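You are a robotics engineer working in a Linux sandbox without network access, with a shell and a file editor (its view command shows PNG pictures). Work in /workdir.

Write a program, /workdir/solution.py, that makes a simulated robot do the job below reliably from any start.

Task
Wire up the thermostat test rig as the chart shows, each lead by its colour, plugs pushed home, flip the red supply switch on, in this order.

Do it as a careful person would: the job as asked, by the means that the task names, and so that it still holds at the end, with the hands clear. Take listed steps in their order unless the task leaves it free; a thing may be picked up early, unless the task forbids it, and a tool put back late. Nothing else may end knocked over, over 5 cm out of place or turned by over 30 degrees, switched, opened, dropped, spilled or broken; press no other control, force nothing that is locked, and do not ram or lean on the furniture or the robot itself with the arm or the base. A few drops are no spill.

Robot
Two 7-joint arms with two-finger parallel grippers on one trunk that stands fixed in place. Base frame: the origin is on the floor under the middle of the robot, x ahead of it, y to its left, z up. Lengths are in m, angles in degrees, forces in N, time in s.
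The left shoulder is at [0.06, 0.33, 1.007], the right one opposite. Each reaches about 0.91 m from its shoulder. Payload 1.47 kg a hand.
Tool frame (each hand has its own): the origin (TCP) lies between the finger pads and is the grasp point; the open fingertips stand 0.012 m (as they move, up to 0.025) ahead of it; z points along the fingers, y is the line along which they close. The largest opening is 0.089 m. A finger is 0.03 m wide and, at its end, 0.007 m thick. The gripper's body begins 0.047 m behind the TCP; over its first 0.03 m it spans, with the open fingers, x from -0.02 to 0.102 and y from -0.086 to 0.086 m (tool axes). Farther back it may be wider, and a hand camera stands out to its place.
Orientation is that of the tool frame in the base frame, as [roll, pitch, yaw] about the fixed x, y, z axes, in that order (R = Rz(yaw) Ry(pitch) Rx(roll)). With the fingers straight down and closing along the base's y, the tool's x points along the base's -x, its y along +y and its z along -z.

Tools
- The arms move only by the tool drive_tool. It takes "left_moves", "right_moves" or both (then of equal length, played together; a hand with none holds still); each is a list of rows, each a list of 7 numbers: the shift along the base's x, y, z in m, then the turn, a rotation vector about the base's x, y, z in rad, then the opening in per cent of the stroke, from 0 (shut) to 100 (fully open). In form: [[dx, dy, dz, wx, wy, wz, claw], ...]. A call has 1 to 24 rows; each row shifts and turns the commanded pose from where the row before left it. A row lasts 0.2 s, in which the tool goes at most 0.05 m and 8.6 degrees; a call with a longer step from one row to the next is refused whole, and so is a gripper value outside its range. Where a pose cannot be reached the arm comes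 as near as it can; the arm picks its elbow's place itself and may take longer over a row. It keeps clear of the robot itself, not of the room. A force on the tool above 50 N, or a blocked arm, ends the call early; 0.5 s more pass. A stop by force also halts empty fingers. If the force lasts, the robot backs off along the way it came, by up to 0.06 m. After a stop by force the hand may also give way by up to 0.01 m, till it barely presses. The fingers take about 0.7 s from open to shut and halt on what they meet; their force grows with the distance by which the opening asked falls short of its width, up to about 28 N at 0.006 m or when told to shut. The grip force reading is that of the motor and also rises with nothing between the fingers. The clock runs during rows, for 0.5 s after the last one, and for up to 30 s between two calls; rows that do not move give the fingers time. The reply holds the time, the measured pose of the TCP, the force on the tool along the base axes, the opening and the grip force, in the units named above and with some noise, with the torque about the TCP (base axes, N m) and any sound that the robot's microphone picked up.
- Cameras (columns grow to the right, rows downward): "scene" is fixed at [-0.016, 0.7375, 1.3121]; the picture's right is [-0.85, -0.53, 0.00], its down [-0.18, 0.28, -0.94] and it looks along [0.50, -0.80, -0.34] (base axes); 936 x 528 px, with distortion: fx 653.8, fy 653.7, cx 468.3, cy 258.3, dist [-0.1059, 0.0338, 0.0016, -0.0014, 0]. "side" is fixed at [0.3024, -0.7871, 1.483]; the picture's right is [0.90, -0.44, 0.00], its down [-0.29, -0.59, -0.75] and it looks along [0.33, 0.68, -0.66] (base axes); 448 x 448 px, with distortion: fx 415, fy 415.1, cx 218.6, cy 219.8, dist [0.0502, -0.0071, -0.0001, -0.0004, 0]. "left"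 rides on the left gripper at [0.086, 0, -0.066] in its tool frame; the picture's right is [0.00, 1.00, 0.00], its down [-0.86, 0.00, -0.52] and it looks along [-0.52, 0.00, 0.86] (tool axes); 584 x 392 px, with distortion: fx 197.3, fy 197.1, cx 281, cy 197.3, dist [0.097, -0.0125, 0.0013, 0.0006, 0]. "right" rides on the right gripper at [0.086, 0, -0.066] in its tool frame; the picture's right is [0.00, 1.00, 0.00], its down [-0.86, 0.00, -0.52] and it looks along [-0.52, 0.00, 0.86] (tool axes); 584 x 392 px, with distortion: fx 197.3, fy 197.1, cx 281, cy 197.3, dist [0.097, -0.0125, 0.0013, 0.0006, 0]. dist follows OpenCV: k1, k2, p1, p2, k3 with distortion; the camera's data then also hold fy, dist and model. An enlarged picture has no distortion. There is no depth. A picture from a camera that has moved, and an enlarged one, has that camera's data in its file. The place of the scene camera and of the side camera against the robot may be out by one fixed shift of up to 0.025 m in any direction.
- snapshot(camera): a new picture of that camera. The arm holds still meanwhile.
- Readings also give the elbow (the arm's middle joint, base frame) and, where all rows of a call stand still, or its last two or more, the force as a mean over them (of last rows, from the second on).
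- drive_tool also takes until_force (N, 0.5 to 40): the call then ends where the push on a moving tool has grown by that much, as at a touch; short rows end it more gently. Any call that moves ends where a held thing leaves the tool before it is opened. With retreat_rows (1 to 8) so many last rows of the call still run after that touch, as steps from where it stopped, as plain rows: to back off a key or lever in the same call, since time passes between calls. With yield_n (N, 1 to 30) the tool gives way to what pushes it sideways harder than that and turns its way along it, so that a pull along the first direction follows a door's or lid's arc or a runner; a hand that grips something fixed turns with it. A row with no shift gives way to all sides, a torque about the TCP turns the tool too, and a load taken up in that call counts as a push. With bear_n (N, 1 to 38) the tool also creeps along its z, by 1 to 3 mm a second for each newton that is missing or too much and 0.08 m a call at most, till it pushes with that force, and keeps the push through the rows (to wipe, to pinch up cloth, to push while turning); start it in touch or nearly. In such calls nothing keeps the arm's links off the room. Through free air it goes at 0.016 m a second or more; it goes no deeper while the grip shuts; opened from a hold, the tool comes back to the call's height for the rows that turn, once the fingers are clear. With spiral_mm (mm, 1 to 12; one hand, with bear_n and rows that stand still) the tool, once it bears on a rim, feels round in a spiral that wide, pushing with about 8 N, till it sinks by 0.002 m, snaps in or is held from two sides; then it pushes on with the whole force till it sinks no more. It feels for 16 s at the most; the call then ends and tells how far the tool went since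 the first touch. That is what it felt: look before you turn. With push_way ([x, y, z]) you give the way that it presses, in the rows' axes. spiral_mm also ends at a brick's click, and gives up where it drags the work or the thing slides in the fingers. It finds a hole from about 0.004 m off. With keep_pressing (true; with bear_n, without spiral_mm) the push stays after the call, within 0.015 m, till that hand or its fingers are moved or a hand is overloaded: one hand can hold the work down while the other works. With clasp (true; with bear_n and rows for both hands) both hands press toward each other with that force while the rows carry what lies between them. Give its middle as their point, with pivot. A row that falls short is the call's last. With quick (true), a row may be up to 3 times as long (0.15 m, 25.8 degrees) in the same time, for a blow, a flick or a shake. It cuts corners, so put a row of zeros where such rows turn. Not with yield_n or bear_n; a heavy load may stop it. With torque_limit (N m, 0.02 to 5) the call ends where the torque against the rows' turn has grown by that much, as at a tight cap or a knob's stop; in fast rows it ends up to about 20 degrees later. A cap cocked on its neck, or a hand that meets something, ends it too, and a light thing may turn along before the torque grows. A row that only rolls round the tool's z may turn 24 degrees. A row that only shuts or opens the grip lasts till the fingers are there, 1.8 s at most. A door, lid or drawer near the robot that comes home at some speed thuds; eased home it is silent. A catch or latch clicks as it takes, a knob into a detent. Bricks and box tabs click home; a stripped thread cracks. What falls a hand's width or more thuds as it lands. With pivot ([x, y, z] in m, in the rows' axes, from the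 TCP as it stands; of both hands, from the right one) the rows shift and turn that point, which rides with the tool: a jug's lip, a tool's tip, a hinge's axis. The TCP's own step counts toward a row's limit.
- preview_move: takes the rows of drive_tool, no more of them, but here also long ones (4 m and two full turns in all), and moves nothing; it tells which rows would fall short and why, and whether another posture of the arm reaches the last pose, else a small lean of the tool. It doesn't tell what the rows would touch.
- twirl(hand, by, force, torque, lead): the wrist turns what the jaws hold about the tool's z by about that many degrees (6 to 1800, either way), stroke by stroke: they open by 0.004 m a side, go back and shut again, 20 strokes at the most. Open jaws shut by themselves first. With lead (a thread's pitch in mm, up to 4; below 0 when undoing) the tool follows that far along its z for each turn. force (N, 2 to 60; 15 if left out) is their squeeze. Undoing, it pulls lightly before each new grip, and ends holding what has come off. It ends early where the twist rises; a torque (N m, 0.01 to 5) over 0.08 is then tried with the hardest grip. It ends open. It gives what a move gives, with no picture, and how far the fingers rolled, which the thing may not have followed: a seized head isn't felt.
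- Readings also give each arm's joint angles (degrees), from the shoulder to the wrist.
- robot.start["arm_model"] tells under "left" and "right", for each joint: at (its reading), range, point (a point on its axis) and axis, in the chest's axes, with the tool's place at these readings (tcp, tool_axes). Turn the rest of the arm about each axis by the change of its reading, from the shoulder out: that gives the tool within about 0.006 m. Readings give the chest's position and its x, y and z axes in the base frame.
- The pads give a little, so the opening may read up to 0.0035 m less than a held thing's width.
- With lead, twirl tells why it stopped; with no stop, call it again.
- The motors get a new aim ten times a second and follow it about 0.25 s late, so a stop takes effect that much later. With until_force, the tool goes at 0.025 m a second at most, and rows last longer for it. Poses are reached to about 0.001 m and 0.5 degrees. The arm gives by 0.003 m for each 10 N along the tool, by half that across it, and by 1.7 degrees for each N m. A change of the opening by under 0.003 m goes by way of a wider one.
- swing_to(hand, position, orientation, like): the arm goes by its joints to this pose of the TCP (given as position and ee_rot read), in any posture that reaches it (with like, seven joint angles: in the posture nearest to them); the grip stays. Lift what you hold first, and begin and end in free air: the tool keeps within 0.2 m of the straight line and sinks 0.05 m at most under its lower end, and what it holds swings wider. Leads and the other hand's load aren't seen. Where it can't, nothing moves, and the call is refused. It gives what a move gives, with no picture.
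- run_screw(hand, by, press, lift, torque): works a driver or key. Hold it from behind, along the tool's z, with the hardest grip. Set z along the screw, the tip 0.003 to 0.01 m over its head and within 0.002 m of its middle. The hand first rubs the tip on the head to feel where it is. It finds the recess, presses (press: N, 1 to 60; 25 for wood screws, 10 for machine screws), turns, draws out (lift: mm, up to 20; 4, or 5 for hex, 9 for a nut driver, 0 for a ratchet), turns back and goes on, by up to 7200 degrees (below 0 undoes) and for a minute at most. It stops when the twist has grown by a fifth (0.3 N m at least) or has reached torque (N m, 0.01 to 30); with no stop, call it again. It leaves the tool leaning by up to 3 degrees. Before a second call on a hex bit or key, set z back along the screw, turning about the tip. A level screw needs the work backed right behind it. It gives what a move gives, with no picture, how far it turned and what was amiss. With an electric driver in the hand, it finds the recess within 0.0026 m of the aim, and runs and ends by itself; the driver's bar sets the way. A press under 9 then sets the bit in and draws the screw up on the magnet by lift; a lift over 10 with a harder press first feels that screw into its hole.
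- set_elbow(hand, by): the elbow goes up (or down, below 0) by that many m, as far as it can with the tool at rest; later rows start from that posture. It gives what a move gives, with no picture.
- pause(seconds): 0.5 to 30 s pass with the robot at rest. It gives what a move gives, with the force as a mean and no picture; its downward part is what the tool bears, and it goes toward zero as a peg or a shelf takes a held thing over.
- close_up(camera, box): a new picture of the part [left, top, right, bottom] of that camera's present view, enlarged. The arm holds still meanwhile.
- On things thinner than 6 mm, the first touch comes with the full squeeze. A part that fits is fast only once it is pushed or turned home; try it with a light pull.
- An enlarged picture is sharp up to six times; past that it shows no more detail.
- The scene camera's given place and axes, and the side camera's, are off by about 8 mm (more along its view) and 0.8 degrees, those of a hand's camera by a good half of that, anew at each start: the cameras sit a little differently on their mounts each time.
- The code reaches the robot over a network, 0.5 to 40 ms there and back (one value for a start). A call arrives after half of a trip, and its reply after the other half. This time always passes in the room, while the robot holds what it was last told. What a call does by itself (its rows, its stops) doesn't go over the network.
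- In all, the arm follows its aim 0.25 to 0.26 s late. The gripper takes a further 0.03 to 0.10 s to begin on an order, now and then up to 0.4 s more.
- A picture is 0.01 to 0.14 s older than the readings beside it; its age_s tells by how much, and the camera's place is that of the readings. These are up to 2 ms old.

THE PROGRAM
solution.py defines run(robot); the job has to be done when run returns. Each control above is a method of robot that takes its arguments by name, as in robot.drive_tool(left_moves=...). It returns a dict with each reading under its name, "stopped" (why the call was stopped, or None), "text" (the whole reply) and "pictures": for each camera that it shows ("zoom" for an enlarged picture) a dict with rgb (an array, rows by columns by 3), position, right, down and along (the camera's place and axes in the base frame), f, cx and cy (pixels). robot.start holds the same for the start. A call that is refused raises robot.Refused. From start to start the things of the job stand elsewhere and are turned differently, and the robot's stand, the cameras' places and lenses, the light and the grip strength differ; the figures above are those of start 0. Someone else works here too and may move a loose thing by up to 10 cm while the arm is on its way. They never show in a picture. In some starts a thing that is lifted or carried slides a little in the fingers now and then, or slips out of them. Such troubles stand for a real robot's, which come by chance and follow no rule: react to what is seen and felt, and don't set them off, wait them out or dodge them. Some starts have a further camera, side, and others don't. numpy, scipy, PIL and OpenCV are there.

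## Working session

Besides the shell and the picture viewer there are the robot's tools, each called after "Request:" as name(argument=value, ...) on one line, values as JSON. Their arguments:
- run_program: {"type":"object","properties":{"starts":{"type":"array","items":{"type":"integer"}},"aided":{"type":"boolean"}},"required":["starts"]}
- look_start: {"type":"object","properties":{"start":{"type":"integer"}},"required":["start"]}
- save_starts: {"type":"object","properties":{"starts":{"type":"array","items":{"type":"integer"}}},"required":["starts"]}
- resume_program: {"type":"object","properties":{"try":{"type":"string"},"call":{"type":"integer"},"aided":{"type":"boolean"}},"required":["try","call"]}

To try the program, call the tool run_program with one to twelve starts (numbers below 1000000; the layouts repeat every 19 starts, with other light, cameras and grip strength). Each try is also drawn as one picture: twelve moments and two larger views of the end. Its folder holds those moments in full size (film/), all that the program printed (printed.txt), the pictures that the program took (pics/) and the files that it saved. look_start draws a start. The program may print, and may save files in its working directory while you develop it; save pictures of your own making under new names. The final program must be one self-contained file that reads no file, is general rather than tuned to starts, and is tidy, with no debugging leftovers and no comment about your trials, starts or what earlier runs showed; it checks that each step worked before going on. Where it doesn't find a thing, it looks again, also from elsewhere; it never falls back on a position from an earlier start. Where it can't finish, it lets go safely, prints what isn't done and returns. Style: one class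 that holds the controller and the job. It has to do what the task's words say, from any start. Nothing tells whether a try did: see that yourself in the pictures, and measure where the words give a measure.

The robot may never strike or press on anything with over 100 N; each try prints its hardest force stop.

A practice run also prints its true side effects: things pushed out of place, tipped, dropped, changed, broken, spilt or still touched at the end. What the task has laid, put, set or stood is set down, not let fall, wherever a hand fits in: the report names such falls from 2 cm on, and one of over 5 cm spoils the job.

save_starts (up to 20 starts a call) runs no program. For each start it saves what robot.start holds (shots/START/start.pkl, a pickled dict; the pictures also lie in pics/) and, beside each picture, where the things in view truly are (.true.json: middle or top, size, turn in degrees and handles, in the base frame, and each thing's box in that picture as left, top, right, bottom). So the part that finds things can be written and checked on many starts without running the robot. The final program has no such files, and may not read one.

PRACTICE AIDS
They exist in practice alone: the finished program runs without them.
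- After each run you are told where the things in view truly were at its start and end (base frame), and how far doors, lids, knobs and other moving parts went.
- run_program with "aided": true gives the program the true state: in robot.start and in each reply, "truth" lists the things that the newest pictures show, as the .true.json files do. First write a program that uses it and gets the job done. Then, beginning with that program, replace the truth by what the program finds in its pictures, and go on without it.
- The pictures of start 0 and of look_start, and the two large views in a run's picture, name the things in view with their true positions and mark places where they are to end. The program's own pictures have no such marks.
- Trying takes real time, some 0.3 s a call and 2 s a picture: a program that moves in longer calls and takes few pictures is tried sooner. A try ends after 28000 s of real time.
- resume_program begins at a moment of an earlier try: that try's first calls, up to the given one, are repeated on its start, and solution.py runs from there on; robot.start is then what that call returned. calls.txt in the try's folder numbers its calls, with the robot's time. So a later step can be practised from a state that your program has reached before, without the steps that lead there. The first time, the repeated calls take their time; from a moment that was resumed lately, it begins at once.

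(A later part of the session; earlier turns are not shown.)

```bash
cd /workdir; sed -n 1200,1450p core.py; cat devtail.py
```

```text
            self.move(hand, shifted(self.pose(hand), x=-(load - 2) / 2500))
        return snapped

    def is_crossed(self, plug, view):
        """Whether the view shows a lead of another colour across the pin of a plug."""
        ahead = plug.centre + grid(np.arange(0.018, 0.044, 0.001), [-0.003, 0, 0.003], [0.003]) @ plug.axes.T
        return any((sample(view, likeness(view.rgb, ink), ahead) > 0.6).all(axis=1).any()
                   for ink in INKS if ink != plug.colour)

    def come_over(self, hand, ready):
        """Backs the held plug, nose down, off a cable on its pin, and brings it down before its socket from above."""
        self.note("taking the plug over what is in its way")
        back, near = shifted(ready, x=-0.08) - [0, 0, 0, 0, 20, 0], shifted(ready, x=0.010)
        self.lead_along(hand, back, shifted(back, z=0.055), shifted(near, z=0.055), near)

    def insert(self, hand, held, socket):
        """Feeds the plug, held before its socket, into it. Returns False if it is still held and not in."""
        pin, yaw = PIN[held.colour], 360.0 * round(self.pose(hand)[3] / 360.0)
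        for attempt, rise in enumerate((0.0, 0.0, 0.002, -0.002)):
            ready = self.holding_pose(held, self.before(socket), yaw)
            self.move(hand, ready, step=0.008)
            self.settle(hand, ready)
            view, held = self.check_hold(hand, held)
            if held is None or not self.is_at(hand, ready):
                return False
            if attempt % 2 == 0 and self.is_crossed(self.at_pose(held, ready), view):
                self.come_over(hand, ready)
                continue
            mouth = self.find_rings(view, [socket], 0.003).get(socket, np.array([0.0, SOCKET_Y[socket], 0.0]))
            start = self.holding_pose(held, mouth + [-BODY[0] - pin - 0.003, 0, rise], yaw)
            self.move(hand, start, step=0.008)
            self.settle(hand, start)
            snapped = self.push(hand, pin + 0.013, 15)
            entered = self.at_pose(held, self.pose(hand)).centre[0] + BODY[0] + pin > 0.0035
            if entered and not snapped and self.width(hand) > 0.009:
                snapped = self.push(hand, 0.012, 22)
            if snapped:
                self.home.add(socket)
            if snapped or entered or self.width(hand) < 0.009:
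                return True
            self.move(hand, shifted(self.pose(hand), x=-0.012), step=0.006)
        return False

    def plug_in(self, hand, held, socket, places):
        """Lets go of the held plug in its socket or, failing that, on one of the places. Returns whether it is in."""
        if not self.insert(hand, held, socket):
            self.lay_down(hand, held, places)
            return False
        self.let_go(hand)
        return True

    def seating_view(self, socket):
        return self.eye_pose(np.array([-0.13, SOCKET_Y[socket], 0.145]), 0.0, 15.0)

    def seating(self, hand, socket):
        """Looks at a socket from above and notes whether it has a plug, fully in. Returns that plug, or None."""
        guess = Record(colour=self.colour[socket], centre=np.array([-BODY[0], SOCKET_Y[socket], 0.0]), axes=np.eye(3))
        pose = self.seating_view(socket)
        pose[3] = 360.0 * round(self.pose(hand)[3] / 360.0)
        self.move(hand, pose)
        plug = self.search_plug(guess, [self.look(hand, guess.centre, 100)], [0.004, 0.001, 0.0002, 10, 0.5, 2], 2)
        present = plug.support > 0.4 and abs(plug.centre[1] - guess.centre[1]) < 0.003
        _, depth = self.seat.setdefault(socket, (hand, plug.centre[0]))
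        stands_out = plug.centre[0] < max(guess.centre[0] - SEATED, depth - CREEP) and plug.end_support > 0.4
        (self.filled.add if present else self.filled.discard)(socket)
        if not present or stands_out or socket not in self.home:
            self.home.discard(socket)
            del self.seat[socket]
        return plug if present else None

    def press_home(self, hand, plug, socket):
        """Grips a plug that sits in its socket anew, farther back, and pushes it home."""
        grasps = (self.grasp_pose(plug, Record(pitch=pitch, gap=0.019, lift=0.001, lean=0, nose=0.008))
                  for pitch in (8, 18, 28))
        grasp = next((g for g in grasps if self.reaches(hand, [raised(g, 0.04), g, shifted(g, x=0.02)])), None)
        if grasp is None:
            return
        self.note(f"pressing the plug in {socket} home")
        self.gap[hand] = 0.019
        if self.move(hand, raised(grasp, 0.04)) or not self.close_on(hand, grasp):
            return
        standoff = -BODY[0] - plug.centre[0]
        if self.width(hand) < 0.009:
            self.let_go(hand)
        elif self.push(hand, standoff + 0.013, 22) or standoff < SEATED:
            self.home.add(socket)
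            self.let_go(hand)
        else:
            self.replug(hand, self.in_hand(plug, grasp), socket)

    def replug(self, hand, held, socket):
        """Pulls out the held plug, which something keeps from going home, and plugs it in anew."""
        self.note(f"the plug in {socket} does not go home")
        ready = self.holding_pose(held, self.before(socket), 360.0 * round(self.pose(hand)[3] / 360.0))
        if self.move(hand, shifted(self.pose(hand), x=-0.022), step=0.002, until_force=22):
            self.let_go(hand)
            return
        self.come_over(hand, ready)
        self.plug_in(hand, held, socket, [np.array([-0.09, SOCKET_Y[socket], LYING_Z])])

    def inspect(self, socket):
        """Looks at a socket, with the hand that filled it or the nearer one, and presses its plug home if need be."""
        nearer = "left" if SOCKET_Y[socket] + self.rig[1] > 0 else "right"
        hand = self.seat[socket][0] if socket in self.seat else nearer
        self.make_room(hand)
        if self.pose(hand)[2] > 0.14 or abs(self.pose(hand)[3]) > 30:
            self.travel(hand, shifted(self.seating_view(socket), x=-0.09, z=0.05))
        plug = self.seating(hand, socket)
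        if plug is None:
            self.note(f"there is no plug in {socket}")
        elif socket not in self.home:
            self.press_home(hand, plug, socket)
            self.seating(hand, socket)

    def next_end(self, socket):
        """The end that is meant for a socket, or first the loose end of another plugged lead.

        That is one that lies across it, or one too near the rig for a firm grip, whose cable more loops would cover.
        """
        leads = self.survey("left" if self.side(socket) > 0 else "right", self.tries[socket])
        end = self.free_end(leads, socket)
        loose = [self.free_end(leads, other) for other in ORDER
                 if other not in self.filled and self.partner(other) in self.filled and self.tries[other] < 3]
        across = [other for other in loose if other.socket in end.uppermost and not other.snare]
        cramped = [other for other in loose if other.plug and not any(grip.firm for grip in self.grips(other.plug))]
        return [*across, *cramped, end][0]

    def work_on(self, end):
        """Does the next thing that brings a socket its plug: plugging it in, or first making that possible."""
        socket, colour, tries = end.socket, self.colour[end.socket], self.tries[end.socket]
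        if end.plug is None:
            self.note(f"the {colour} plug for {socket} is not in sight")
            if tries > 0:
                self.draw_out(end)
            return
        # Fingers that lean far tend to ride over the plug as they shut.
        grips = [grip for grip in self.grips(end.plug) if abs(grip.lean) <= (18 if tries < 6 else 21)]
        free = [grip for grip in grips if grip.hindrance < 2.0 + 0.5 * tries]
        balked = length(self.balked.pop(socket, np.inf) - end.plug.centre) < 0.012
        if not grips and tries % 2 and self.sweep(end.plug):
            return
        if (not free or balked or (end.snare > 0 and tries < 5)) and self.draw_out(end):
            return
        grips, places = free or grips[:4], self.resting_places(end)
        planned = self.plan(end.plug, [grip for grip in grips if grip.firm], self.before(socket), 0.045)
        direct = planned is not None
        for place in places:
            planned = planned or self.plan(end.plug, grips, place, 0.0)
        if planned is None:
            self.note(f"no hand reaches the {colour} plug")
            if not (end.plug.centre[0] > WORK_AREA[1, 0] and self.sweep(end.plug)):
                self.draw_out(end)
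            return
        hand, grip = planned
        self.note(f"taking the {colour} plug for {socket} with the {hand} hand")
        held = self.take(hand, end.plug, grip)
        if held is None:
            self.balked[socket] = end.plug.centre
        elif not direct or self.width(hand) > 0.0131:
            self.lay_down(hand, held, places)
        elif self.carry(hand, held, self.before(socket)) and self.plug_in(hand, held, socket, places):
            self.seating(hand, socket)
            if socket in self.home:
                self.note(f"the {colour} plug is home in {socket}")

    def wire_up(self):
        """Fills all sockets, and looks them over till none needs more work. Returns whether all plugs are home."""
        for _ in range(55):
            waiting = [socket for socket in ORDER if socket not in self.home]
            if not waiting:
                seats = dict(self.seat)
                for socket in sorted(SOCKET_Y, key=lambda socket: seats[socket][0]):
                    self.inspect(socket)
                if self.seat == seats:
                    break
                continue
            socket = min(waiting, key=lambda socket: self.tries[socket] // 8)
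            if self.tries[socket] >= 16:
                break
            if socket in self.filled:
                self.inspect(socket)
            else:
                end = self.next_end(socket)
                socket = end.socket
                self.work_on(end)
            self.tries[socket] += 1
        return len(self.home) == len(SOCKET_Y)

    # ---------------------------------------------------------------- the switch

    def lamp_lit(self, view):
        """Whether the supply's lamp, a dark spot on its lid while off, is brighter than the lid."""
        span = np.linspace(-0.008, 0.008, 33)
        lid = np.nan_to_num(sample(view, view.rgb[..., 1].copy(), LAMP + grid(span, span, [0])))
        return cv2.blur(lid, (7, 7))[9:-9, 9:-9].min() > 0.8 * np.median(lid) > 0

    def switch_on(self):
        """Presses the rocker's far half down with the shut fingers, till its lamp is lit."""
        for hand, pitch in (("left", 24), ("left", 36), ("right", 24), ("left", 45), ("right", 40)):
            press = np.array([*(ROCKER_ON - turn(0.0, pitch) @ DOWN @ [FINGER, 0, TIP]), 0.0, pitch, 0.0])
            lookout = self.aimed_pose(ROCKER_ON, 0.19, 15.0 * HANDS[hand], pitch - 6)
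            self.make_room(hand)
            self.travel(hand, shifted(lookout, x=-0.08, z=0.03))
            if not self.reaches(hand, [lookout, shifted(press, z=0.03), shifted(press, z=-0.008)]):
                continue
            self.gap[hand] = 0.0
            self.move(hand, lookout, shifted(press, z=0.03), rest=2)
            self.move(hand, shifted(press, z=0.007), step=0.01)
            self.settle(hand, shifted(press, z=0.007))
            self.move(hand, shifted(press, z=-0.007), step=0.001, until_force=7)
            self.move(hand, shifted(press, z=0.03), step=0.015)
            self.gap[hand] = STROKE
            self.move(hand, lookout)
            if self.lamp_lit(self.look(hand, LAMP, 110)):
                self.switched_on = True
                self.note("the supply is switched on")
                return

    # ---------------------------------------------------------------- the job

    def finish(self):
        """Lays down what a hand still holds, takes both hands clear and tells what is not done."""
        for hand in HANDS if self.rig.any() else ():
            try:
                if self.gap[hand] == 0.0 and self.width(hand) > 0.002:
                    self.lower(hand)
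                self.park(hand)
            except self.robot.Refused as refusal:
                self.note(f"the {hand} hand could not be parked: {refusal}")
        for socket in ORDER:
            if socket not in self.home:
                self.note(f"not done: no plug is home in {socket}")
        if not self.switched_on:
            self.note("not done: the supply is not switched on")

    def run(self):
        try:
            self.find_rig()
            self.calibrate()
            self.read_chart()
            if self.wire_up():
                self.switch_on()
        except (RuntimeError, self.robot.Refused) as error:
            self.note(f"stopping: {error}")
        finally:
            self.finish()


def run(robot):
    RigWirer(robot).run()


import pickle as _pk, sys as _sys, traceback as _tb, time as _tm
def _mm(v): return np.round(np.asarray(v) * 1e3, 1)
class Dev(RigWirer):
    n = 0
    calls = 0
    def look(self, hand, at=None, span=None):
        v = super().look(hand, at, span); Dev.n += 1
        tag = f"v{Dev.n:03d}_{_sys._getframe(1).f_code.co_name.strip('<>').replace('listcomp', 'survey')}"
        d = dict(vars(v)); d['rgb'] = np.clip(np.round(v.rgb * self.tint[hand]), 0, 255).astype(np.uint8)
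        d.update(tint=self.tint[hand], pose=self.pose(hand), filled=set(self.filled), at=at)
        _pk.dump(d, open(tag + '.pkl', 'wb')); v.tag = tag
        return v
    def search_plug(self, guess, views, *a, **k):
        p = super().search_plug(guess, views, *a, **k)
        who = _sys._getframe(1).f_code.co_name
        print(f"     {views[-1].tag} {p.colour} at {_mm(p.centre)} shift {_mm(guess.axes.T @ (p.centre - guess.centre))} turn "
              f"{Rotation.from_matrix(guess.axes.T @ p.axes).as_rotvec(degrees=True).round(1)} rise {p.rise:.1f} sup {p.support:.2f} {p.end_support:.2f}")
        for v in views:
            _pk.dump(dict(guess={x: getattr(guess, x) for x in ('colour', 'centre', 'axes')}, fit={x: getattr(p, x) for x in ('colour', 'centre', 'axes')},
                          views=[v.tag for v in views]), open(v.tag + '.fit', 'wb'))
        return p
    def call(self, control, **a):
        r = super().call(control, **a)
        if control not in ("snapshot", "close_up", "pause"):
            extra = [l for l in r['text'].split('\n') if l and not l.startswith(('time', 'left_', 'right_', 'chest', 'left joints', 'right joints'))]
            text = ' | '.join(extra).replace('; the commanded pose is now the measured one', '').replace('the force on the tool changed by as much as was asked', 'FORCE')
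            if extra and not (control == 'swing_to' and len(text) < 0): print('      >>', r.get('time'), _sys._getframe(2).f_code.co_name, text[:260])
        return r
    def calibrate(self):
        super().calibrate(); print('    rig', self.rig.round(4), [(h, _mm(m[:3]), np.degrees(m[3:]).round(2)) for h, m in self.mount.items()], 'pics', Dev.n)
        _pk.dump((self.rig, self.mount, self.tint), open('cal.pk', 'wb'))
    def onto_cable(self, hand, colour, grasp):
        g = super().onto_cable(hand, colour, grasp); print('    cable shift', _mm((g - grasp)[:2])); return g
    def survey(self, hand, attempt):
        leads = super().survey(hand, attempt)
        print(f"  survey v{Dev.n - 1:03d} t={self.state['time']} try {attempt}: " + '; '.join(f"{c[0]} L{0 if l.line is None else 2 * len(l.line)} " + ' '.join(f"({p.centre[0]*1e3:.0f},{p.centre[1]*1e3:.0f},{p.heading:.0f})" for p in l.plugs if p) for c, l in leads.items()))
        return leads
    def free_end(self, leads, socket):
        return super().free_end(leads, socket)
    def work_on(self, e):
        print('    end for', e.socket, 'snare', round(e.snare, 3), e.uppermost, 'plug', e.plug and (_mm(e.plug.centre[:2]), round(e.plug.score, 2), round(e.plug.support, 2))); super().work_on(e)
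    def grips(self, plug):
        g = super().grips(plug)
        if _sys._getframe(1).f_code.co_name == 'work_on': print('    grips', len(g), 'least hindrance', min([round(x.hindrance, 2) for x in g], default=None))
        return g
    def plan(self, plug, grips, centre, onward):
        p = super().plan(plug, grips, centre, onward)
        print('    plan to', _mm(centre), p and (p[0], {k: round(float(v), 3) for k, v in vars(p[1]).items() if k != 'pose'}, 'yaw', round(p[1].pose[3]))); return p
    def draws(self, end):
        d = super().draws(end); print('    draws', len(d), [(_mm(x.spot), round(x.heading), _mm(x.goal), round(x.turn), round(x.cost, 1)) for x in d[:2]]); return d
    def close_on(self, hand, grasp):
        r = super().close_on(hand, grasp); print('    closed', r, 'width', self.width(hand), 'off', _mm((self.pose(hand) - grasp)[:3]), (self.pose(hand) - grasp)[3:].round(1), 'F', self.state[hand + '_ft_force'], 'grip', self.state[hand + '_grip_force']); return r
    def find_rings(self, view, sockets, within):
        r = super().find_rings(view, sockets, within)
        if len(sockets) == 1: print('    mouth', [_mm(v - [0, SOCKET_Y[k], 0]) for k, v in r.items()])
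        return r
    def push(self, hand, distance, force):
        a = self.pose(hand); r = super().push(hand, distance, force)
        print('    push', r, 'went', _mm((self.pose(hand) - a)[:3]), 'F', self.state[hand + '_ft_force'], 'w', self.width(hand), 'j', np.round(self.state[hand + '_joint angles'])); return r
    def lower(self, hand, gap=0.019):
        print('    lower from', _mm(self.pose(hand)[:3]), 'w', self.width(hand), 'F', self.state[hand + '_ft_force']); super().lower(hand, gap)
    def shed(self, hand, origin):
        super().shed(hand, origin); print('    shed', self.pose(hand)[3:].round()); self.released(hand)
    def released(self, hand):
        pose = self.pose(hand)
        if pose[2] < 0.04: self.move(hand, raised(pose, 0.04 - pose[2]))
        self.look(hand)


def run(robot):
    np.set_printoptions(suppress=True, linewidth=200, legacy='1.25')
    d = Dev(robot)
    try:
        if 'RESUME' in globals():
            pics = {h: d.call('snapshot', camera=h)['pictures'][h] for h in HANDS}
            d.call('pause', seconds=0.5); robot.start.update(d.state); robot.start['pictures'] = pics
            d.rig, d.mount = np.array(RESUME['rig']), {h: np.array(RESUME[h]) for h in HANDS}
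            d.colour = {s: c for row, c in zip(CHART_ROWS, ["red", "white", "orange", "blue", "green"]) for s in row}
            d.filled, d.home = set(RESUME['filled']), set(RESUME['filled'])
            d.seat = {s: ('left' if SOCKET_Y[s] + d.rig[1] > 0 else 'right', -0.015) for s in d.home}
            d.find_rig = d.calibrate = d.read_chart = lambda: None
            exec(RESUME.get('code', ''), {**globals(), 'd': d})
        d.run()
    except Exception:
        print(_tb.format_exc())
    print(' ' * 2500)
    print('RESULT home', len(d.home), 'switch', d.switched_on, 'tries', list(d.tries[s] for s in ORDER), 'pics', Dev.n)
```

```bash
cd /workdir; cat lg.sh t11.py t20.py t22.py mk.py ed.py; ./lg.sh 025_start95 'mouth|chart|check_hold|_seating|closed True|push |FORCE|cable shift|stops so|rig \[|shed|plan|_exam|grips' 200 | tail -70
```

```text
#!/bin/bash
# condensed log
grep -v '^ *$' runs/$1*/printed.txt | sed 's/array//g; s/ *| *stops so far[^|]*//; s/; the commanded pose now lies on the row.s line, as far along as the tool got//; s/thermostat/th/g' | grep -v 'stops so far' | grep -vE "${2:-mouth|chart}" | cut -c1-${3:-170}
import sys
from t6 import *
def maps_of(run, nums):
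    ims=[]
    for n in nums:
        f=sorted(glob.glob(f'runs/{run}*/v{n:03d}_*.pkl'))[0]; g=sorted(glob.glob(f'runs/{run}*/v{n+1:03d}_*.pkl'))[0]
        vs=[load(f),load(g)]; w=bot(vs[0].filled); w.tint={h:vs[0].tint for h in HANDS}
        maps=w.map_leads(vs); leads={c:w.find_lead(c,vs,maps) for c in COLOURS}
        im=picture(w,vs,leads); cv2.putText(im,f'{run} {n}',(4,14),0,0.5,(0,0,0),1); ims.append(im)
    return ims
if __name__=='__main__':
    montage(maps_of(sys.argv[1],map(int,sys.argv[2:])),2)
import sys, glob, cv2, numpy as np
from show import load, montage
# t20.py cols scale run:num ...
ims=[]
for a in sys.argv[3:]:
    run,n=a.split(':'); f=glob.glob(f'runs/{run}/v{int(n):03d}_*.pkl')[0]; v=load(f); sc=float(sys.argv[2])
    im=cv2.resize(np.ascontiguousarray(v.raw[::-1,::-1,::-1]),None,fx=sc,fy=sc,interpolation=cv2.INTER_CUBIC if sc>1 else cv2.INTER_AREA)
    cv2.putText(im,run+' '+v.tag,(4,14),0,0.45,(0,255,255),1); ims.append(im)
montage(ims,int(sys.argv[1]))
import sys,re
from t6 import *
from multiprocessing import Pool
def events(pat):
    for f in sorted(glob.glob(f'runs/{pat}/printed.txt')):
        L=open(f).read().split('\n'); run=f.split('/')[1]
        for i,l in enumerate(L):
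            if 'drawing the' not in l: continue
            sv=next(x for x in L[i::-1] if 'survey v' in x); n=int(re.search(r'v(\d+)',sv).group(1))
            ns=[int(g.split('/')[-1][1:4]) for g in sorted(glob.glob(f'runs/{run}/v*_survey.pkl'))][::2]
            n=max(k for k in ns if k<=n)
            s=re.search(r'end for (.*) snare',next(x for x in L[i::-1] if 'end for' in x)).group(1)
            nums=[float(x) for x in re.findall(r'-?\d+\.?\d*',next(x for x in L[i::-1] if 'draws' in x))]
            yield run,n,s,nums[1:6]
def do(ev):
    run,n,s,old=ev
    vs=[load(glob.glob(f'runs/{run}/v{k:03d}_*.pkl')[0]) for k in (n,n+1)]; w=bot(vs[0].filled); w.tint={h:vs[0].tint for h in HANDS}
    maps=w.map_leads(vs); leads={c:w.find_lead(c,vs,maps) for c in COLOURS}; e=w.free_end(leads,s); d=w.draws(e)
    im=picture(w,vs,leads); cv2.putText(im,f'{run} {n} {s}',(4,24),0,0.8,(0,0,0),2)
    cv2.arrowedLine(im,px(np.array(old[:2])/1e3),px(np.array(old[3:5])/1e3),(90,90,90),1,tipLength=0.05)
    if d:
        x=d[0]; cv2.arrowedLine(im,px(x.spot),px(x.goal),(255,0,255),2,tipLength=0.05)
        h=turn(x.heading+x.turn)[:2,0]*0.015; cv2.line(im,px(x.goal-h),px(x.goal+h),(0,0,0),3)
        i=np.argmin(length(e.line[:,:2]-x.spot)); cv2.circle(im,px(w.dragged(e.line[i%10:i+1:10,:2],x.goal[None])[0]),8,(255,0,255),2)
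    return cv2.resize(im,None,fx=0.6,fy=0.6,interpolation=cv2.INTER_AREA), f"{run} {n} {s} snare {e.snare:.2f} old {old} new {len(d)} "+(f"{(d[0].spot*1e3).round()} {(d[0].goal*1e3).round()} turn {d[0].turn:.0f} cost {d[0].cost:.1f}" if d else 'NONE')
if __name__=='__main__':
    ev=[e for p in sys.argv[1:] for e in events(p)]; ev=[e for k,e in enumerate(ev) if k==0 or e[2:]!=ev[k-1][2:]]
    with Pool(4) as P: R=P.map(do,ev)
    montage([r[0] for r in R],4)
    for r in R:
        if 'NONE' in r[1]: print(r[1])
    print(len(R))
# mk.py RUN VIEWNUM [code]: solution.py that resumes after that picture
import sys, glob, pickle, os, numpy as np
from show import load
run,n=sys.argv[1],int(sys.argv[2]); d=glob.glob(f'runs/{run}')[0]
v=load(glob.glob(f'{d}/v{n:03d}_*.pkl')[0])
if os.path.exists(d+'/cal.pk'): rig,m,_=pickle.load(open(d+'/cal.pk','rb')); c=dict(rig=rig,**m)
else: c=pickle.load(open('cal009.pkl','rb'))[run]
R={k:x.tolist() for k,x in c.items()}; R['filled']=sorted(v.filled); R['code']=sys.argv[3] if len(sys.argv)>3 else ''
open('solution.py','w').write(open('core.py').read()+open('devtail.py').read()+f'\nRESUME = {R!r}\n')
pics=[l for l in open(d+'/calls.txt') if 'snapshot' in l or 'close_up' in l]; print(pics[n-1][:100],R['filled'])
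import re
class Ed:
    def __init__(s,f='core.py'): s.f=f; s.s=open(f).read()
    def rep(s,a,b,n=1):
        assert s.s.count(a)>=1,a
        assert n==0 or s.s.count(a)==n,(a,s.s.count(a))
        s.s=s.s.replace(a,b)
    def method(s,name,new):
        m=re.search(r'    def '+name+r'\(.*?(?=\n    def |\n    # -----|\n\ndef run)',s.s,re.S); assert m,name
        s.s=s.s[:m.start()]+new.strip('\n')+'\n'+s.s[m.end():]
    def save(s): compile(s.s,s.f,'exec'); open(s.f,'w').write(s.s)
[ 149.4 s] taking the blue plug for th COOL with the right hand
[ 195.2 s] the blue plug is home in th COOL
      >> 206.3 travel left hand out of reach, approached as far as the arm can: row 10 (row 10: the arm is stretched; short by 0.004 m and 0.0 degrees)
  survey v028 t=207.5 try 0: r L450 (-95,249,85) (-114,-191,-90); o L444 (-156,-188,-91) (-133,252,85); g L432 (-70,-351,-86); b L432 (-24,-344,-70); w L444 (-238,-280,-87) (-239,159,87)
    end for FAN snare 0.0 [] plug (([ -24.2, -343.9]), 1.35, 0.97)
[ 215.8 s] taking the blue plug for FAN with the right hand
[ 228.7 s] laying the blue plug down for a new grip
    lower from [ -67.2 -221.7   29. ] w 0.0132 F [0.2, 0.4, -0.1]
      >> 250.9 travel left hand out of reach, approached as far as the arm can: row 11 (row 11: the arm is stretched; short by 0.041 m and 6.0 degrees)
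  survey v032 t=252.2 try 0: r L450 (-95,248,85) (-117,-193,-91); o L444 (-133,252,85) (-157,-187,-83); g L432 (-70,-351,-85); b L438 (-56,-225,7); w L450 (-238,-281,-86) (-239,159,87)
    end for th HEAT snare 0.0 [] plug (([-132.8,  251.9]), 1.39, 1.0)
[ 259.6 s] taking the orange plug for th HEAT with the right hand
[ 309.6 s] the orange plug is home in th HEAT
      >> 321.2 travel left hand out of reach, approached as far as the arm can: row 11 (row 11: the arm is stretched; short by 0.043 m and 6.0 degrees)
  survey v038 t=322.4 try 0: r L444 (-95,248,85) (-117,-192,-91); o L444 (-146,-197,-48); g L432 (-70,-351,-85); b L438 (-47,-239,-1); w L456 (-240,158,83) (-237,-288,-87)
    end for 12 V SUPPLY snare 0.0 [] plug (([-95.2, 248.2]), 1.39, 1.0)
[ 322.4 s] taking the red plug for 12 V SUPPLY with the left hand
[ 365.1 s] the red plug is home in 12 V SUPPLY
  survey v044 t=372.1 try 0: r L450 (-129,-170,-94); o L444 (-146,-197,-48); g L438 (-68,-329,-80); b L438 (-48,-237,-13); w L444 (-241,158,83) (-238,-281,-86)
    end for th POWER snare 0.176 [] plug (([-129.3, -169.9]), 1.24, 1.0)
    draws 9 [(([-97.5,  40.4]), 97, ([-183.8,  265. ]), -52, 1.1), (([-95.7,  30.5]), 94, ([-183.8,  265. ]), -50, 1.2)]
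[ 379.9 s] drawing the red lead into the open with the right hand
    lower from [-183.2  265.3   19.6] w 0.0027 F [0.1, -0.3, -1.3]
  survey v048 t=421.2 try 1: r L408 (-189,77,-66); o L432 (-137,-180,-41); g L432 (-73,-252,-59); b L426 (-74,-214,-18); w L444 (-238,-281,-90) (-241,158,85)
    end for th POWER snare 0.0 [] plug (([-189.4,   77.3]), 1.33, 1.0)
[ 421.2 s] taking the red plug for th POWER with the right hand
[ 463.3 s] the red plug is home in th POWER
      >> 470.6 travel left hand out of reach, approached as far as the arm can: row 11 (row 11: the arm is stretched; short by 0.038 m and 5.0 degrees)
  survey v054 t=471.9 try 0: r L426 ; o L444 (-137,-180,-41); g L444 (-72,-253,-57); b L438 (-73,-215,-18); w L456 (-240,158,82) (-237,-288,-89)
    end for PROBE snare 0.0 [] plug (([-240.1,  158.2]), 1.32, 0.95)
[ 471.9 s] taking the white plug for PROBE with the left hand
[ 519.2 s] the white plug is home in PROBE
  survey v060 t=526.4 try 0: r L426 ; o L444 (-137,-180,-41); g L438 (-73,-252,-56); b L438 (-74,-214,-18); w L450 (-235,-204,-95)
    end for th PROBE snare 0.0 [] plug (([-234.6, -204. ]), 1.38, 0.88)
[ 526.4 s] taking the white plug for th PROBE with the right hand
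[ 576.0 s] the white plug is home in th PROBE
  survey v066 t=580.2 try 0: r L426 ; o L444 (-137,-179,-40); g L444 (-73,-252,-56); b L438 (-74,-214,-18); w L438 
    end for HEATER snare 0.0 [] plug (([-137.2, -179.4]), 1.39, 0.99)
[ 580.2 s] taking the orange plug for HEATER with the right hand
[ 619.3 s] the orange plug is home in HEATER
  survey v072 t=624.5 try 1: r L408 ; o L420 ; g L432 (-70,-254,-52); b L426 (-77,-217,-13); w L420 
    end for FAN snare 0.0 [] plug (([ -76.8, -217.4]), 1.35, 1.0)
[ 624.5 s] taking the blue plug for FAN with the right hand
[ 658.1 s] the blue plug is home in FAN
  survey v078 t=663.2 try 0: r L426 ; o L438 ; g L444 (-69,-255,-47); b L438 ; w L438 
    end for ALARM snare 0.0 [] plug (([ -69.5, -254.9]), 1.39, 1.0)
[ 663.2 s] taking the green plug for ALARM with the right hand
[ 681.5 s] the fingers shut on 0.0 mm, which is not a plug alone
  survey v082 t=687.9 try 1: r L408 ; o L420 ; g L414 (-70,-229,-44); b L420 ; w L414 
    end for ALARM snare 0.0 [] plug (([ -69.6, -228.7]), 0.87, 0.62)
    draws 12 [(([-127.5, -191. ]), 147, ([-220. , -270.3]), -20, 5.4), (([-168.5,  -36.3]), -5, ([-147.5,  -72.1]), -2, 8.2)]
[ 687.9 s] drawing the green lead into the open with the right hand
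  survey v085 t=708.2 try 2: r L432 ; o L450 ; g L444 (-55,-242,-38); b L450 ; w L450 
    end for ALARM snare 0.0 [] plug (([ -55.1, -242. ]), 1.17, 0.77)
[ 708.2 s] taking the green plug for ALARM with the right hand
  survey v093 t=743.5 try 3: r L426 ; o L444 ; g L444 (-54,-243,-40); b L438 ; w L438 
    end for ALARM snare 0.0 [] plug (([ -54.2, -242.8]), 1.13, 0.75)
    draws 11 [(([-157.9, -150.7]), 114, ([-220. ,  -91.9]), -42, 4.9), (([-161.3, -141.2]), 109, ([-220. ,  -91.9]), -37, 5.0)]
[ 743.5 s] drawing the green lead into the open with the right hand
  survey v096 t=767.2 try 4: r L426 ; o L438 ; g L444 (-55,-243,-39); b L438 ; w L438 
    end for ALARM snare 0.0 [] plug (([ -55.3, -242.6]), 1.12, 0.75)
[ 767.2 s] taking the green plug for ALARM with the right hand
[ 811.8 s] the green plug is home in ALARM
[ 848.6 s] pressing the plug in FAN home
[ 859.4 s] the plug in FAN does not go home
      >> 862.1 replug heard: pop
[ 862.1 s] taking the plug over what is in its way
      >> 946.8 switch_on heard: click
[ 950.2 s] the supply is switched on
RESULT home 10 switch True tries [1, 1, 1, 1, 2, 1, 1, 1, 2, 5] pics 124
```

```bash
cd /workdir; ./lg.sh 025_start95 'mouth|chart|stops so|rig \[' 220 | sed -n '/survey v072/,$p'; python3 t11.py 025_start95 72 78 82 85 93 96
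```

```text
  survey v072 t=624.5 try 1: r L408 ; o L420 ; g L432 (-70,-254,-52); b L426 (-77,-217,-13); w L420 
    end for FAN snare 0.0 [] plug (([ -76.8, -217.4]), 1.35, 1.0)
    grips 14 least hindrance 0.0
    plan to [ -40. -220.    0.] ('right', {'pitch': 5.0, 'gap': 0.023, 'lift': 0.005, 'lean': 0.0, 'nose': 0.004, 'hold': 0.367, 'hindrance': 0.0, 'firm': 1.0, 'cost': 1.52}, 'yaw', -13)
[ 624.5 s] taking the blue plug for FAN with the right hand
     v075_examine blue at [ -76.1 -217.4  -39.6] shift [0.7 0.2 0.5] turn [0.4 0.4 2.1] rise -3.8 sup 1.00 1.00
    closed True width 0.0124 off [ 1.4 -0.5  1.2] [-0.2  0.1  0.2] F [0.3, -0.7, 0.4] grip 28.2
     v076_check_hold blue at [ -40.  -219.9   -0.2] shift [-0.2 -0.3 -0.6] turn [-1.9 -0.4  0.3] rise 0.5 sup 0.97 1.00
      >> 653.1 push heard: snap | stopped in row 17 (right hand): FORCE
    push True went [13.1  0.6 -0.7] F [-0.6, -1.5, -2.1] w 0.0124 j [ -30.   44.   29.   88.  -26.   46. -172.]
     v077_seating blue at [ -14.1 -219.4   -0. ] shift [ 0.9  0.6 -0. ] turn [-0.7  0.1  0.4] rise -0.1 sup 1.00 1.00
[ 658.1 s] the blue plug is home in FAN
  survey v078 t=663.2 try 0: r L426 ; o L438 ; g L444 (-69,-255,-47); b L438 ; w L438 
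    end for ALARM snare 0.0 [] plug (([ -69.5, -254.9]), 1.39, 1.0)
    grips 7 least hindrance 0.0
    plan to [ -40. -297.    0.] None
    plan to [ -82.  -298.   -39.9] ('right', {'pitch': 5.0, 'gap': 0.018, 'lift': 0.001, 'lean': 15.0, 'nose': 0.004, 'hold': 0.389, 'hindrance': 0.0, 'firm': 0.0, 'cost': 2.037}, 'yaw', -47)
[ 663.2 s] taking the green plug for ALARM with the right hand
     v081_examine green at [ -69.1 -254.9  -40. ] shift [0.3 0.2 0. ] turn [-1.2  0.9 -0.8] rise -2.5 sup 0.96 1.00
      >> 680.0 close_on stopped in row 9 (right hand): FORCE
    closed True width 0.0 off [-2.5 -0.9  1.4] [ 0. -0.  0.] F [0.0, 0.5, -0.8] grip 22.8
[ 681.5 s] the fingers shut on 0.0 mm, which is not a plug alone
  survey v082 t=687.9 try 1: r L408 ; o L420 ; g L414 (-70,-229,-44); b L420 ; w L414 
    end for ALARM snare 0.0 [] plug (([ -69.6, -228.7]), 0.87, 0.62)
    grips 8 least hindrance 6.35
    draws 12 [(([-127.5, -191. ]), 147, ([-220. , -270.3]), -20, 5.4), (([-168.5,  -36.3]), -5, ([-147.5,  -72.1]), -2, 8.2)]
[ 687.9 s] drawing the green lead into the open with the right hand
    cable shift [0. 0.]
      >> 699.6 close_on stopped in row 9 (right hand): FORCE
    closed True width 0.0 off [-0.1 -1.4  2.5] [-0.   0.2  0.3] F [0.9, 0.1, 0.2] grip 22.9
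  survey v085 t=708.2 try 2: r L432 ; o L450 ; g L444 (-55,-242,-38); b L450 ; w L450 
    end for ALARM snare 0.0 [] plug (([ -55.1, -242. ]), 1.17, 0.77)
    grips 10 least hindrance 0.88
    plan to [ -40. -297.    0.] ('right', {'pitch': 5.0, 'gap': 0.018, 'lift': 0.001, 'lean': 0.0, 'nose': 0.004, 'hold': 0.683, 'hindrance': 0.877, 'firm': 1.0, 'cost': 1.197}, 'yaw', -38)
[ 708.2 s] taking the green plug for ALARM with the right hand
     v088_examine green at [ -53.8 -243.4  -40.8] shift [ 1.9 -0.3 -0.7] turn [-5.5  1.6 -2.4] rise -2.3 sup 0.77 0.97
     v088_examine green at [ -53.8 -243.4  -40.8] shift [ 1.9 -0.3 -0.7] turn [-5.5  1.6 -2.4] rise -2.3 sup 0.77 0.97
     v091_seating blue at [ -15.  -219.7   -0. ] shift [-0.   0.3 -0. ] turn [-2.3 -0.   0.1] rise 0.0 sup 1.00 1.00
     v092_seating orange at [-14.2   0.1  -0. ] shift [ 0.8  0.1 -0. ] turn [-2.   0.1  0.3] rise -0.1 sup 1.00 1.00
     v093_seating red at [-13.9  66.2   0. ] shift [1.1 0.2 0. ] turn [-1.2  0.  -0. ] rise -0.0 sup 1.00 1.00
     v094_seating white at [-14.2  33.1   0. ] shift [0.8 0.1 0. ] turn [-2.9  0.  -0.6] rise -0.0 sup 1.00 1.00
  survey v093 t=743.5 try 3: r L426 ; o L444 ; g L444 (-54,-243,-40); b L438 ; w L438 
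    end for ALARM snare 0.0 [] plug (([ -54.2, -242.8]), 1.13, 0.75)
    grips 11 least hindrance 0.73
    draws 11 [(([-157.9, -150.7]), 114, ([-220. ,  -91.9]), -42, 4.9), (([-161.3, -141.2]), 109, ([-220. ,  -91.9]), -37, 5.0)]
[ 743.5 s] drawing the green lead into the open with the right hand
    cable shift [-0.5 -0.2]
      >> 758.1 close_on stopped in row 9 (right hand): FORCE
    closed True width 0.0 off [1.1 1.8 2.6] [0.1 0.1 0. ] F [-0.6, -0.1, -0.4] grip 20.8
  survey v096 t=767.2 try 4: r L426 ; o L438 ; g L444 (-55,-243,-39); b L438 ; w L438 
    end for ALARM snare 0.0 [] plug (([ -55.3, -242.6]), 1.12, 0.75)
    grips 10 least hindrance 0.79
    plan to [ -40. -297.    0.] ('right', {'pitch': 5.0, 'gap': 0.023, 'lift': 0.001, 'lean': 0.0, 'nose': 0.004, 'hold': 0.689, 'hindrance': 0.82, 'firm': 1.0, 'cost': 0.94}, 'yaw', -39)
[ 767.2 s] taking the green plug for ALARM with the right hand
     v099_examine green at [ -53.2 -243.7  -42. ] shift [ 2.3  0.4 -2. ] turn [ 0.9  0.8 -0.5] rise -1.5 sup 0.88 0.97
      >> 783.1 close_on stopped in row 8 (right hand): FORCE
    closed True width 0.0124 off [-0.3  2.4 -1.5] [-0.  -0.1 -0.1] F [0.2, -0.3, 0.6] grip 28.0
     v100_check_hold green at [ -38.3 -297.2    0.2] shift [2.  0.3 0.4] turn [-0.5 -1.2  0.2] rise 1.2 sup 0.92 1.00
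      >> 806.9 push heard: snap | stopped in row 19 (right hand): FORCE
    push True went [16.1  0.6 -1.8] F [-2.1, 1.7, 0.0] w 0.0124 j [ -42.   54.   42.   76.  -38.   59. -175.]
     v101_seating green at [ -14.2 -296.8   -0. ] shift [ 0.8  0.2 -0. ] turn [-1.   0.1  0.1] rise -0.1 sup 0.97 0.88
[ 811.8 s] the green plug is home in ALARM
     v102_seating red at [-15.6 223.3  -0. ] shift [-0.6  0.3 -0. ] turn [-0.1  0.1  0.3] rise -0.1 sup 1.00 1.00
     v103_seating white at [-14.3 132.1   0. ] shift [0.7 0.1 0. ] turn [ 0.1  0.  -0.2] rise -0.0 sup 1.00 1.00
     v104_seating red at [-14.2  66.1   0. ] shift [0.8 0.1 0. ] turn [-1.2  0.  -0. ] rise -0.0 sup 1.00 1.00
     v105_seating white at [-14.1  33.    0. ] shift [0.9 0.  0. ] turn [ 0.5  0.  -0.1] rise -0.0 sup 1.00 1.00
     v106_seating orange at [-13.9   0.1   0. ] shift [1.1 0.1 0. ] turn [-2.1  0.1  0.4] rise -0.1 sup 1.00 1.00
     v107_seating blue at [-14.5 -32.9  -0. ] shift [ 0.5  0.1 -0. ] turn [3.  0.1 0.4] rise -0.1 sup 1.00 1.00
     v108_seating green at [-14.3 -65.7  -0. ] shift [ 0.7  0.3 -0. ] turn [-2.3  0.   0.1] rise -0.0 sup 1.00 1.00
     v109_seating orange at [ -14.3 -136.8   -0. ] shift [ 0.7  0.2 -0. ] turn [-2.   0.1  0.4] rise -0.1 sup 1.00 1.00
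     v110_seating blue at [ -19.1 -218.7   -0. ] shift [-4.1  1.3 -0. ] turn [-1.3  0.1 -2. ] rise -0.1 sup 1.00 1.00
[ 848.6 s] pressing the plug in FAN home
    closed True width 0.0124 off [-1.2 -0.7 -0.3] [-0.  -0.2  0.3] F [0.2, 0.6, 0.1] grip 27.5
      >> 859.4 push stopped in row 12 (right hand): FORCE
    push False went [ 4.4 -0.2  0.5] F [-2.5, 2.0, 1.1] w 0.0124 j [ -30.   44.   28.   89.  -25.   46. -172.]
[ 859.4 s] the plug in FAN does not go home
      >> 862.1 replug heard: pop
[ 862.1 s] taking the plug over what is in its way
     v111_check_hold blue at [ -38.7 -220.3    0.2] shift [1.1 0.  0.4] turn [ 1.9 -0.2  0. ] rise 0.3 sup 0.96 1.00
      >> 885.0 push heard: snap | stopped in row 16 (right hand): FORCE
    push True went [11.2  0.1 -0.4] F [-0.9, -0.7, -0.7] w 0.0124 j [ -32.   44.   31.   89.  -28.   46. -171.]
     v112_seating blue at [ -14.4 -219.9   -0. ] shift [ 0.6  0.1 -0. ] turn [-1.1  0.1  0.2] rise -0.1 sup 1.00 1.00
     v113_seating green at [ -14.2 -296.9   -0. ] shift [ 0.8  0.1 -0. ] turn [-1.7  0.   0.1] rise -0.0 sup 0.97 0.88
     v114_seating red at [-15.3 223.2  -0. ] shift [-0.3  0.2 -0. ] turn [-0.2  0.1  0.2] rise -0.1 sup 1.00 1.00
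     v115_seating white at [-14.6 132.2   0. ] shift [0.4 0.2 0. ] turn [ 0.4  0.  -0.1] rise -0.0 sup 1.00 1.00
     v116_seating red at [-14.6  66.   -0. ] shift [ 0.4 -0.  -0. ] turn [-0.5  0.1  0. ] rise -0.1 sup 1.00 1.00
     v117_seating white at [-14.6  33.1   0. ] shift [0.4 0.1 0. ] turn [-2.7  0.  -0.6] rise -0.0 sup 1.00 1.00
     v118_seating orange at [-13.9   0.1  -0. ] shift [ 1.1  0.1 -0. ] turn [-0.2  0.1  0.2] rise -0.1 sup 1.00 1.00
     v119_seating blue at [-14.4 -32.9  -0. ] shift [ 0.6  0.1 -0. ] turn [1.5 0.1 0.2] rise -0.1 sup 1.00 1.00
     v120_seating green at [-14.3 -65.8  -0. ] shift [ 0.7  0.2 -0. ] turn [-2.5  0.   0.1] rise -0.0 sup 1.00 1.00
     v121_seating orange at [ -14.  -136.9   -0. ] shift [ 1.   0.1 -0. ] turn [-1.4  0.1  0.5] rise -0.1 sup 1.00 1.00
     v122_seating blue at [ -14.2 -220.     0. ] shift [ 0.8 -0.   0. ] turn [-1.3  0.   0.2] rise -0.0 sup 1.00 1.00
     v123_seating green at [ -13.9 -296.8   -0. ] shift [ 1.1  0.2 -0. ] turn [-1.4  0.1  0. ] rise -0.1 sup 0.97 0.88
      >> 946.8 switch_on heard: click
[ 950.2 s] the supply is switched on
RESULT home 10 switch True tries [1, 1, 1, 1, 2, 1, 1, 1, 2, 5] pics 124
```

View /workdir/view/a.png

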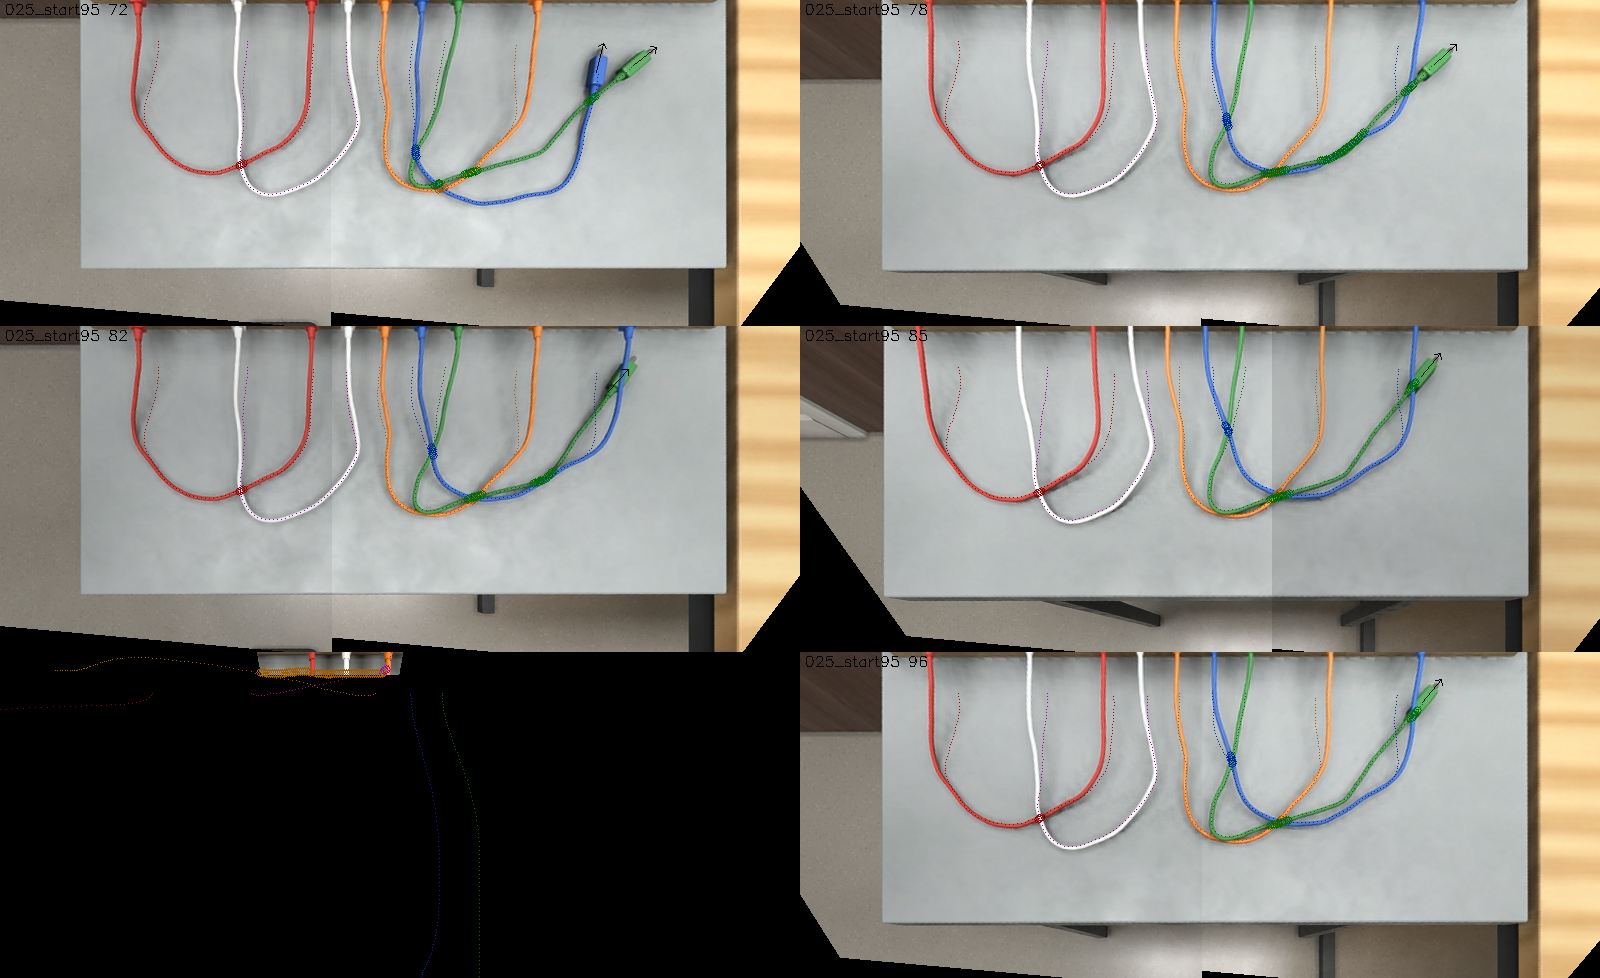

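```bash
cd /workdir; X='mouth|chart|check_hold|_seating|closed True|push |FORCE|cable shift|stops so|is home|rig \[|shed|plan|_exam|grips|out of reach'; ./lg.sh 025_start147 "$X" 170 | tail -52
```

```text
    lower from [-220.1  264.2   18.3] w 0.0029 F [-0.8, 0.2, 0.1]
  survey v072 t=602.2 try 3: r L468 (-229,149,-75); o L426 (-246,59,-98); g L444 (-192,-283,-60); b L426 (-208,37,-79); w L456 (-246,-284,-85) (-245,163,87)
    end for th POWER snare 0.0 [] plug (([-228.9,  148.9]), 1.39, 0.92)
    draws 12 [(([-178.8,  292.8]), -1, ([-147.5,   66.7]), -7, 1.0), (([-156.8,  279.2]), -72, ([-165.6,  126.2]), 50, 2.5)]
[ 611.7 s] drawing the red lead into the open with the left hand
  survey v075 t=631.8 try 4: r L456 (-224,139,-66); o L426 (-246,59,-97); g L444 (-192,-284,-59); b L426 (-208,37,-79); w L450 (-246,-284,-83) (-245,155,84)
    end for th POWER snare 0.0 [] plug (([-224.3,  138.6]), 1.37, 1.0)
[ 631.8 s] taking the red plug for th POWER with the right hand
[ 648.6 s] something lies under the fingers
    closed False width 0.0182 off [-0.1  0.9 10.3] [-0.1  0.1  0.2] F [0.1, 0.0, 0.8] grip 0.1
  survey v079 t=654.4 try 5: r L438 (-225,137,-63); o L426 (-246,58,-97); g L432 (-192,-283,-61); b L426 (-208,36,-77); w L444 (-246,-284,-87) (-246,155,84)
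    end for th POWER snare 0.0 [] plug (([-225.1,  137.1]), 1.37, 1.0)
    draws 12 [(([-202.1,  273.7]), 6, ([-147.5,   66.7]), -10, 1.4), (([-212.2,  272.7]), 12, ([-129.4,   66.7]), -10, 2.6)]
[ 661.2 s] drawing the red lead into the open with the left hand
    lower from [-147.5   67.    20.1] w 0.0027 F [0.6, 0.4, -0.1]
  survey v083 t=699.6 try 6: r L450 (-200,-2,-70); o L414 (-273,45,-146); g L450 (-192,-285,-54); b L420 (-226,33,-96); w L456 (-246,-284,-81) (-246,161,78)
    end for th POWER snare 0.0 [] plug (([-200.1,   -2.4]), 1.38, 1.0)
[ 699.6 s] taking the red plug for th POWER with the right hand
  survey v089 t=756.8 try 0: r L378 ; o L420 (-274,45,-143); g L444 (-193,-285,-57); b L426 (-227,32,-96); w L450 (-247,-284,-83) (-249,153,76)
    end for PROBE snare 0.0 [] plug (([-248.9,  153.1]), 1.32, 0.88)
[ 756.8 s] taking the white plug for PROBE with the left hand
  survey v095 t=807.6 try 0: r L342 ; o L414 (-269,46,-150); g L444 (-193,-285,-57); b L426 (-227,32,-95); w L450 (-262,-200,-102)
    end for th PROBE snare 0.0 [] plug (([-261.6, -199.7]), 1.31, 0.95)
[ 807.6 s] taking the white plug for th PROBE with the right hand
[ 848.0 s] the white plug has slid in the fingers
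[ 848.0 s] laying the white plug down for a new grip
    lower from [-149.9   34.1   29.9] w 0.0122 F [0.1, -0.4, 0.3]
  survey v100 t=864.9 try 1: r L336 ; o L414 (-288,80,-157); g L432 (-196,-286,-61); b L426 (-272,65,-117); w L432 (-151,33,15)
    end for th PROBE snare 0.0 [] plug (([-151.1,   33. ]), 1.33, 0.99)
[ 864.9 s] taking the white plug for th PROBE with the right hand
  survey v106 t=911.4 try 0: r L342 ; o L414 (-293,81,-150); g L444 (-196,-286,-60); b L426 (-271,66,-117); w L438 
    end for HEATER snare 0.0 [] plug (([-293.3,   81.4]), 1.38, 0.99)
[ 911.4 s] taking the orange plug for HEATER with the right hand
[ 931.0 s] something lies under the fingers
    closed False width 0.0176 off [ 1.3 -0.2 11.7] [0.2 0.2 0.2] F [-0.2, 0.4, 0.1] grip 0.7
  survey v110 t=938.1 try 1: r L336 ; o L414 (-290,84,-158); g L432 (-196,-286,-62); b L426 (-272,65,-117); w L414 
    end for HEATER snare 0.0 [] plug (([-290. ,   83.6]), 1.34, 0.89)
    draws 19 [(([-207. ,  125.2]), 30, ([-111.2,  245.2]), -44, 0.9), (([-215.6,  119.9]), 30, ([-111.2,  265. ]), -44, 0.9)]
[ 944.8 s] drawing the orange lead into the open with the left hand
    lower from [-111.2  243.7   19.6] w 0.0027 F [-0.6, -1.3, -0.8]
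  survey v114 t=981.6 try 2: r L426 ; o L408 (-256,270,134); g L450 (-196,-287,-57); b L420 (-271,68,-118); w L456 
    end for HEATER snare 0.0 [] plug (([-256. ,  269.8]), 1.19, 1.0)
[ 988.0 s] taking the orange plug for HEATER with the right hand
  survey v122 t=1058.2 try 3: r L282 ; o L402 ; g L444 (-196,-287,-61); b L426 (-272,66,-117); w L450 
    end for FAN snare 0.0 [] plug (([-271.7,   66.3]), 1.29, 0.96)
[1058.2 s] taking the blue plug for FAN with the right hand
  survey v128 t=1119.1 try 0: r L276 ; o L372 ; g L444 (-199,-302,-52); b L438 ; w L444 
    end for ALARM snare 0.0 [] plug (([-198.8, -302.3]), 1.38, 0.97)
[1119.1 s] taking the green plug for ALARM with the right hand
      >> 1216.8 switch_on heard: click
[1220.5 s] the supply is switched on
RESULT home 10 switch True tries [1, 1, 3, 1, 7, 1, 2, 3, 4, 1] pics 144
```

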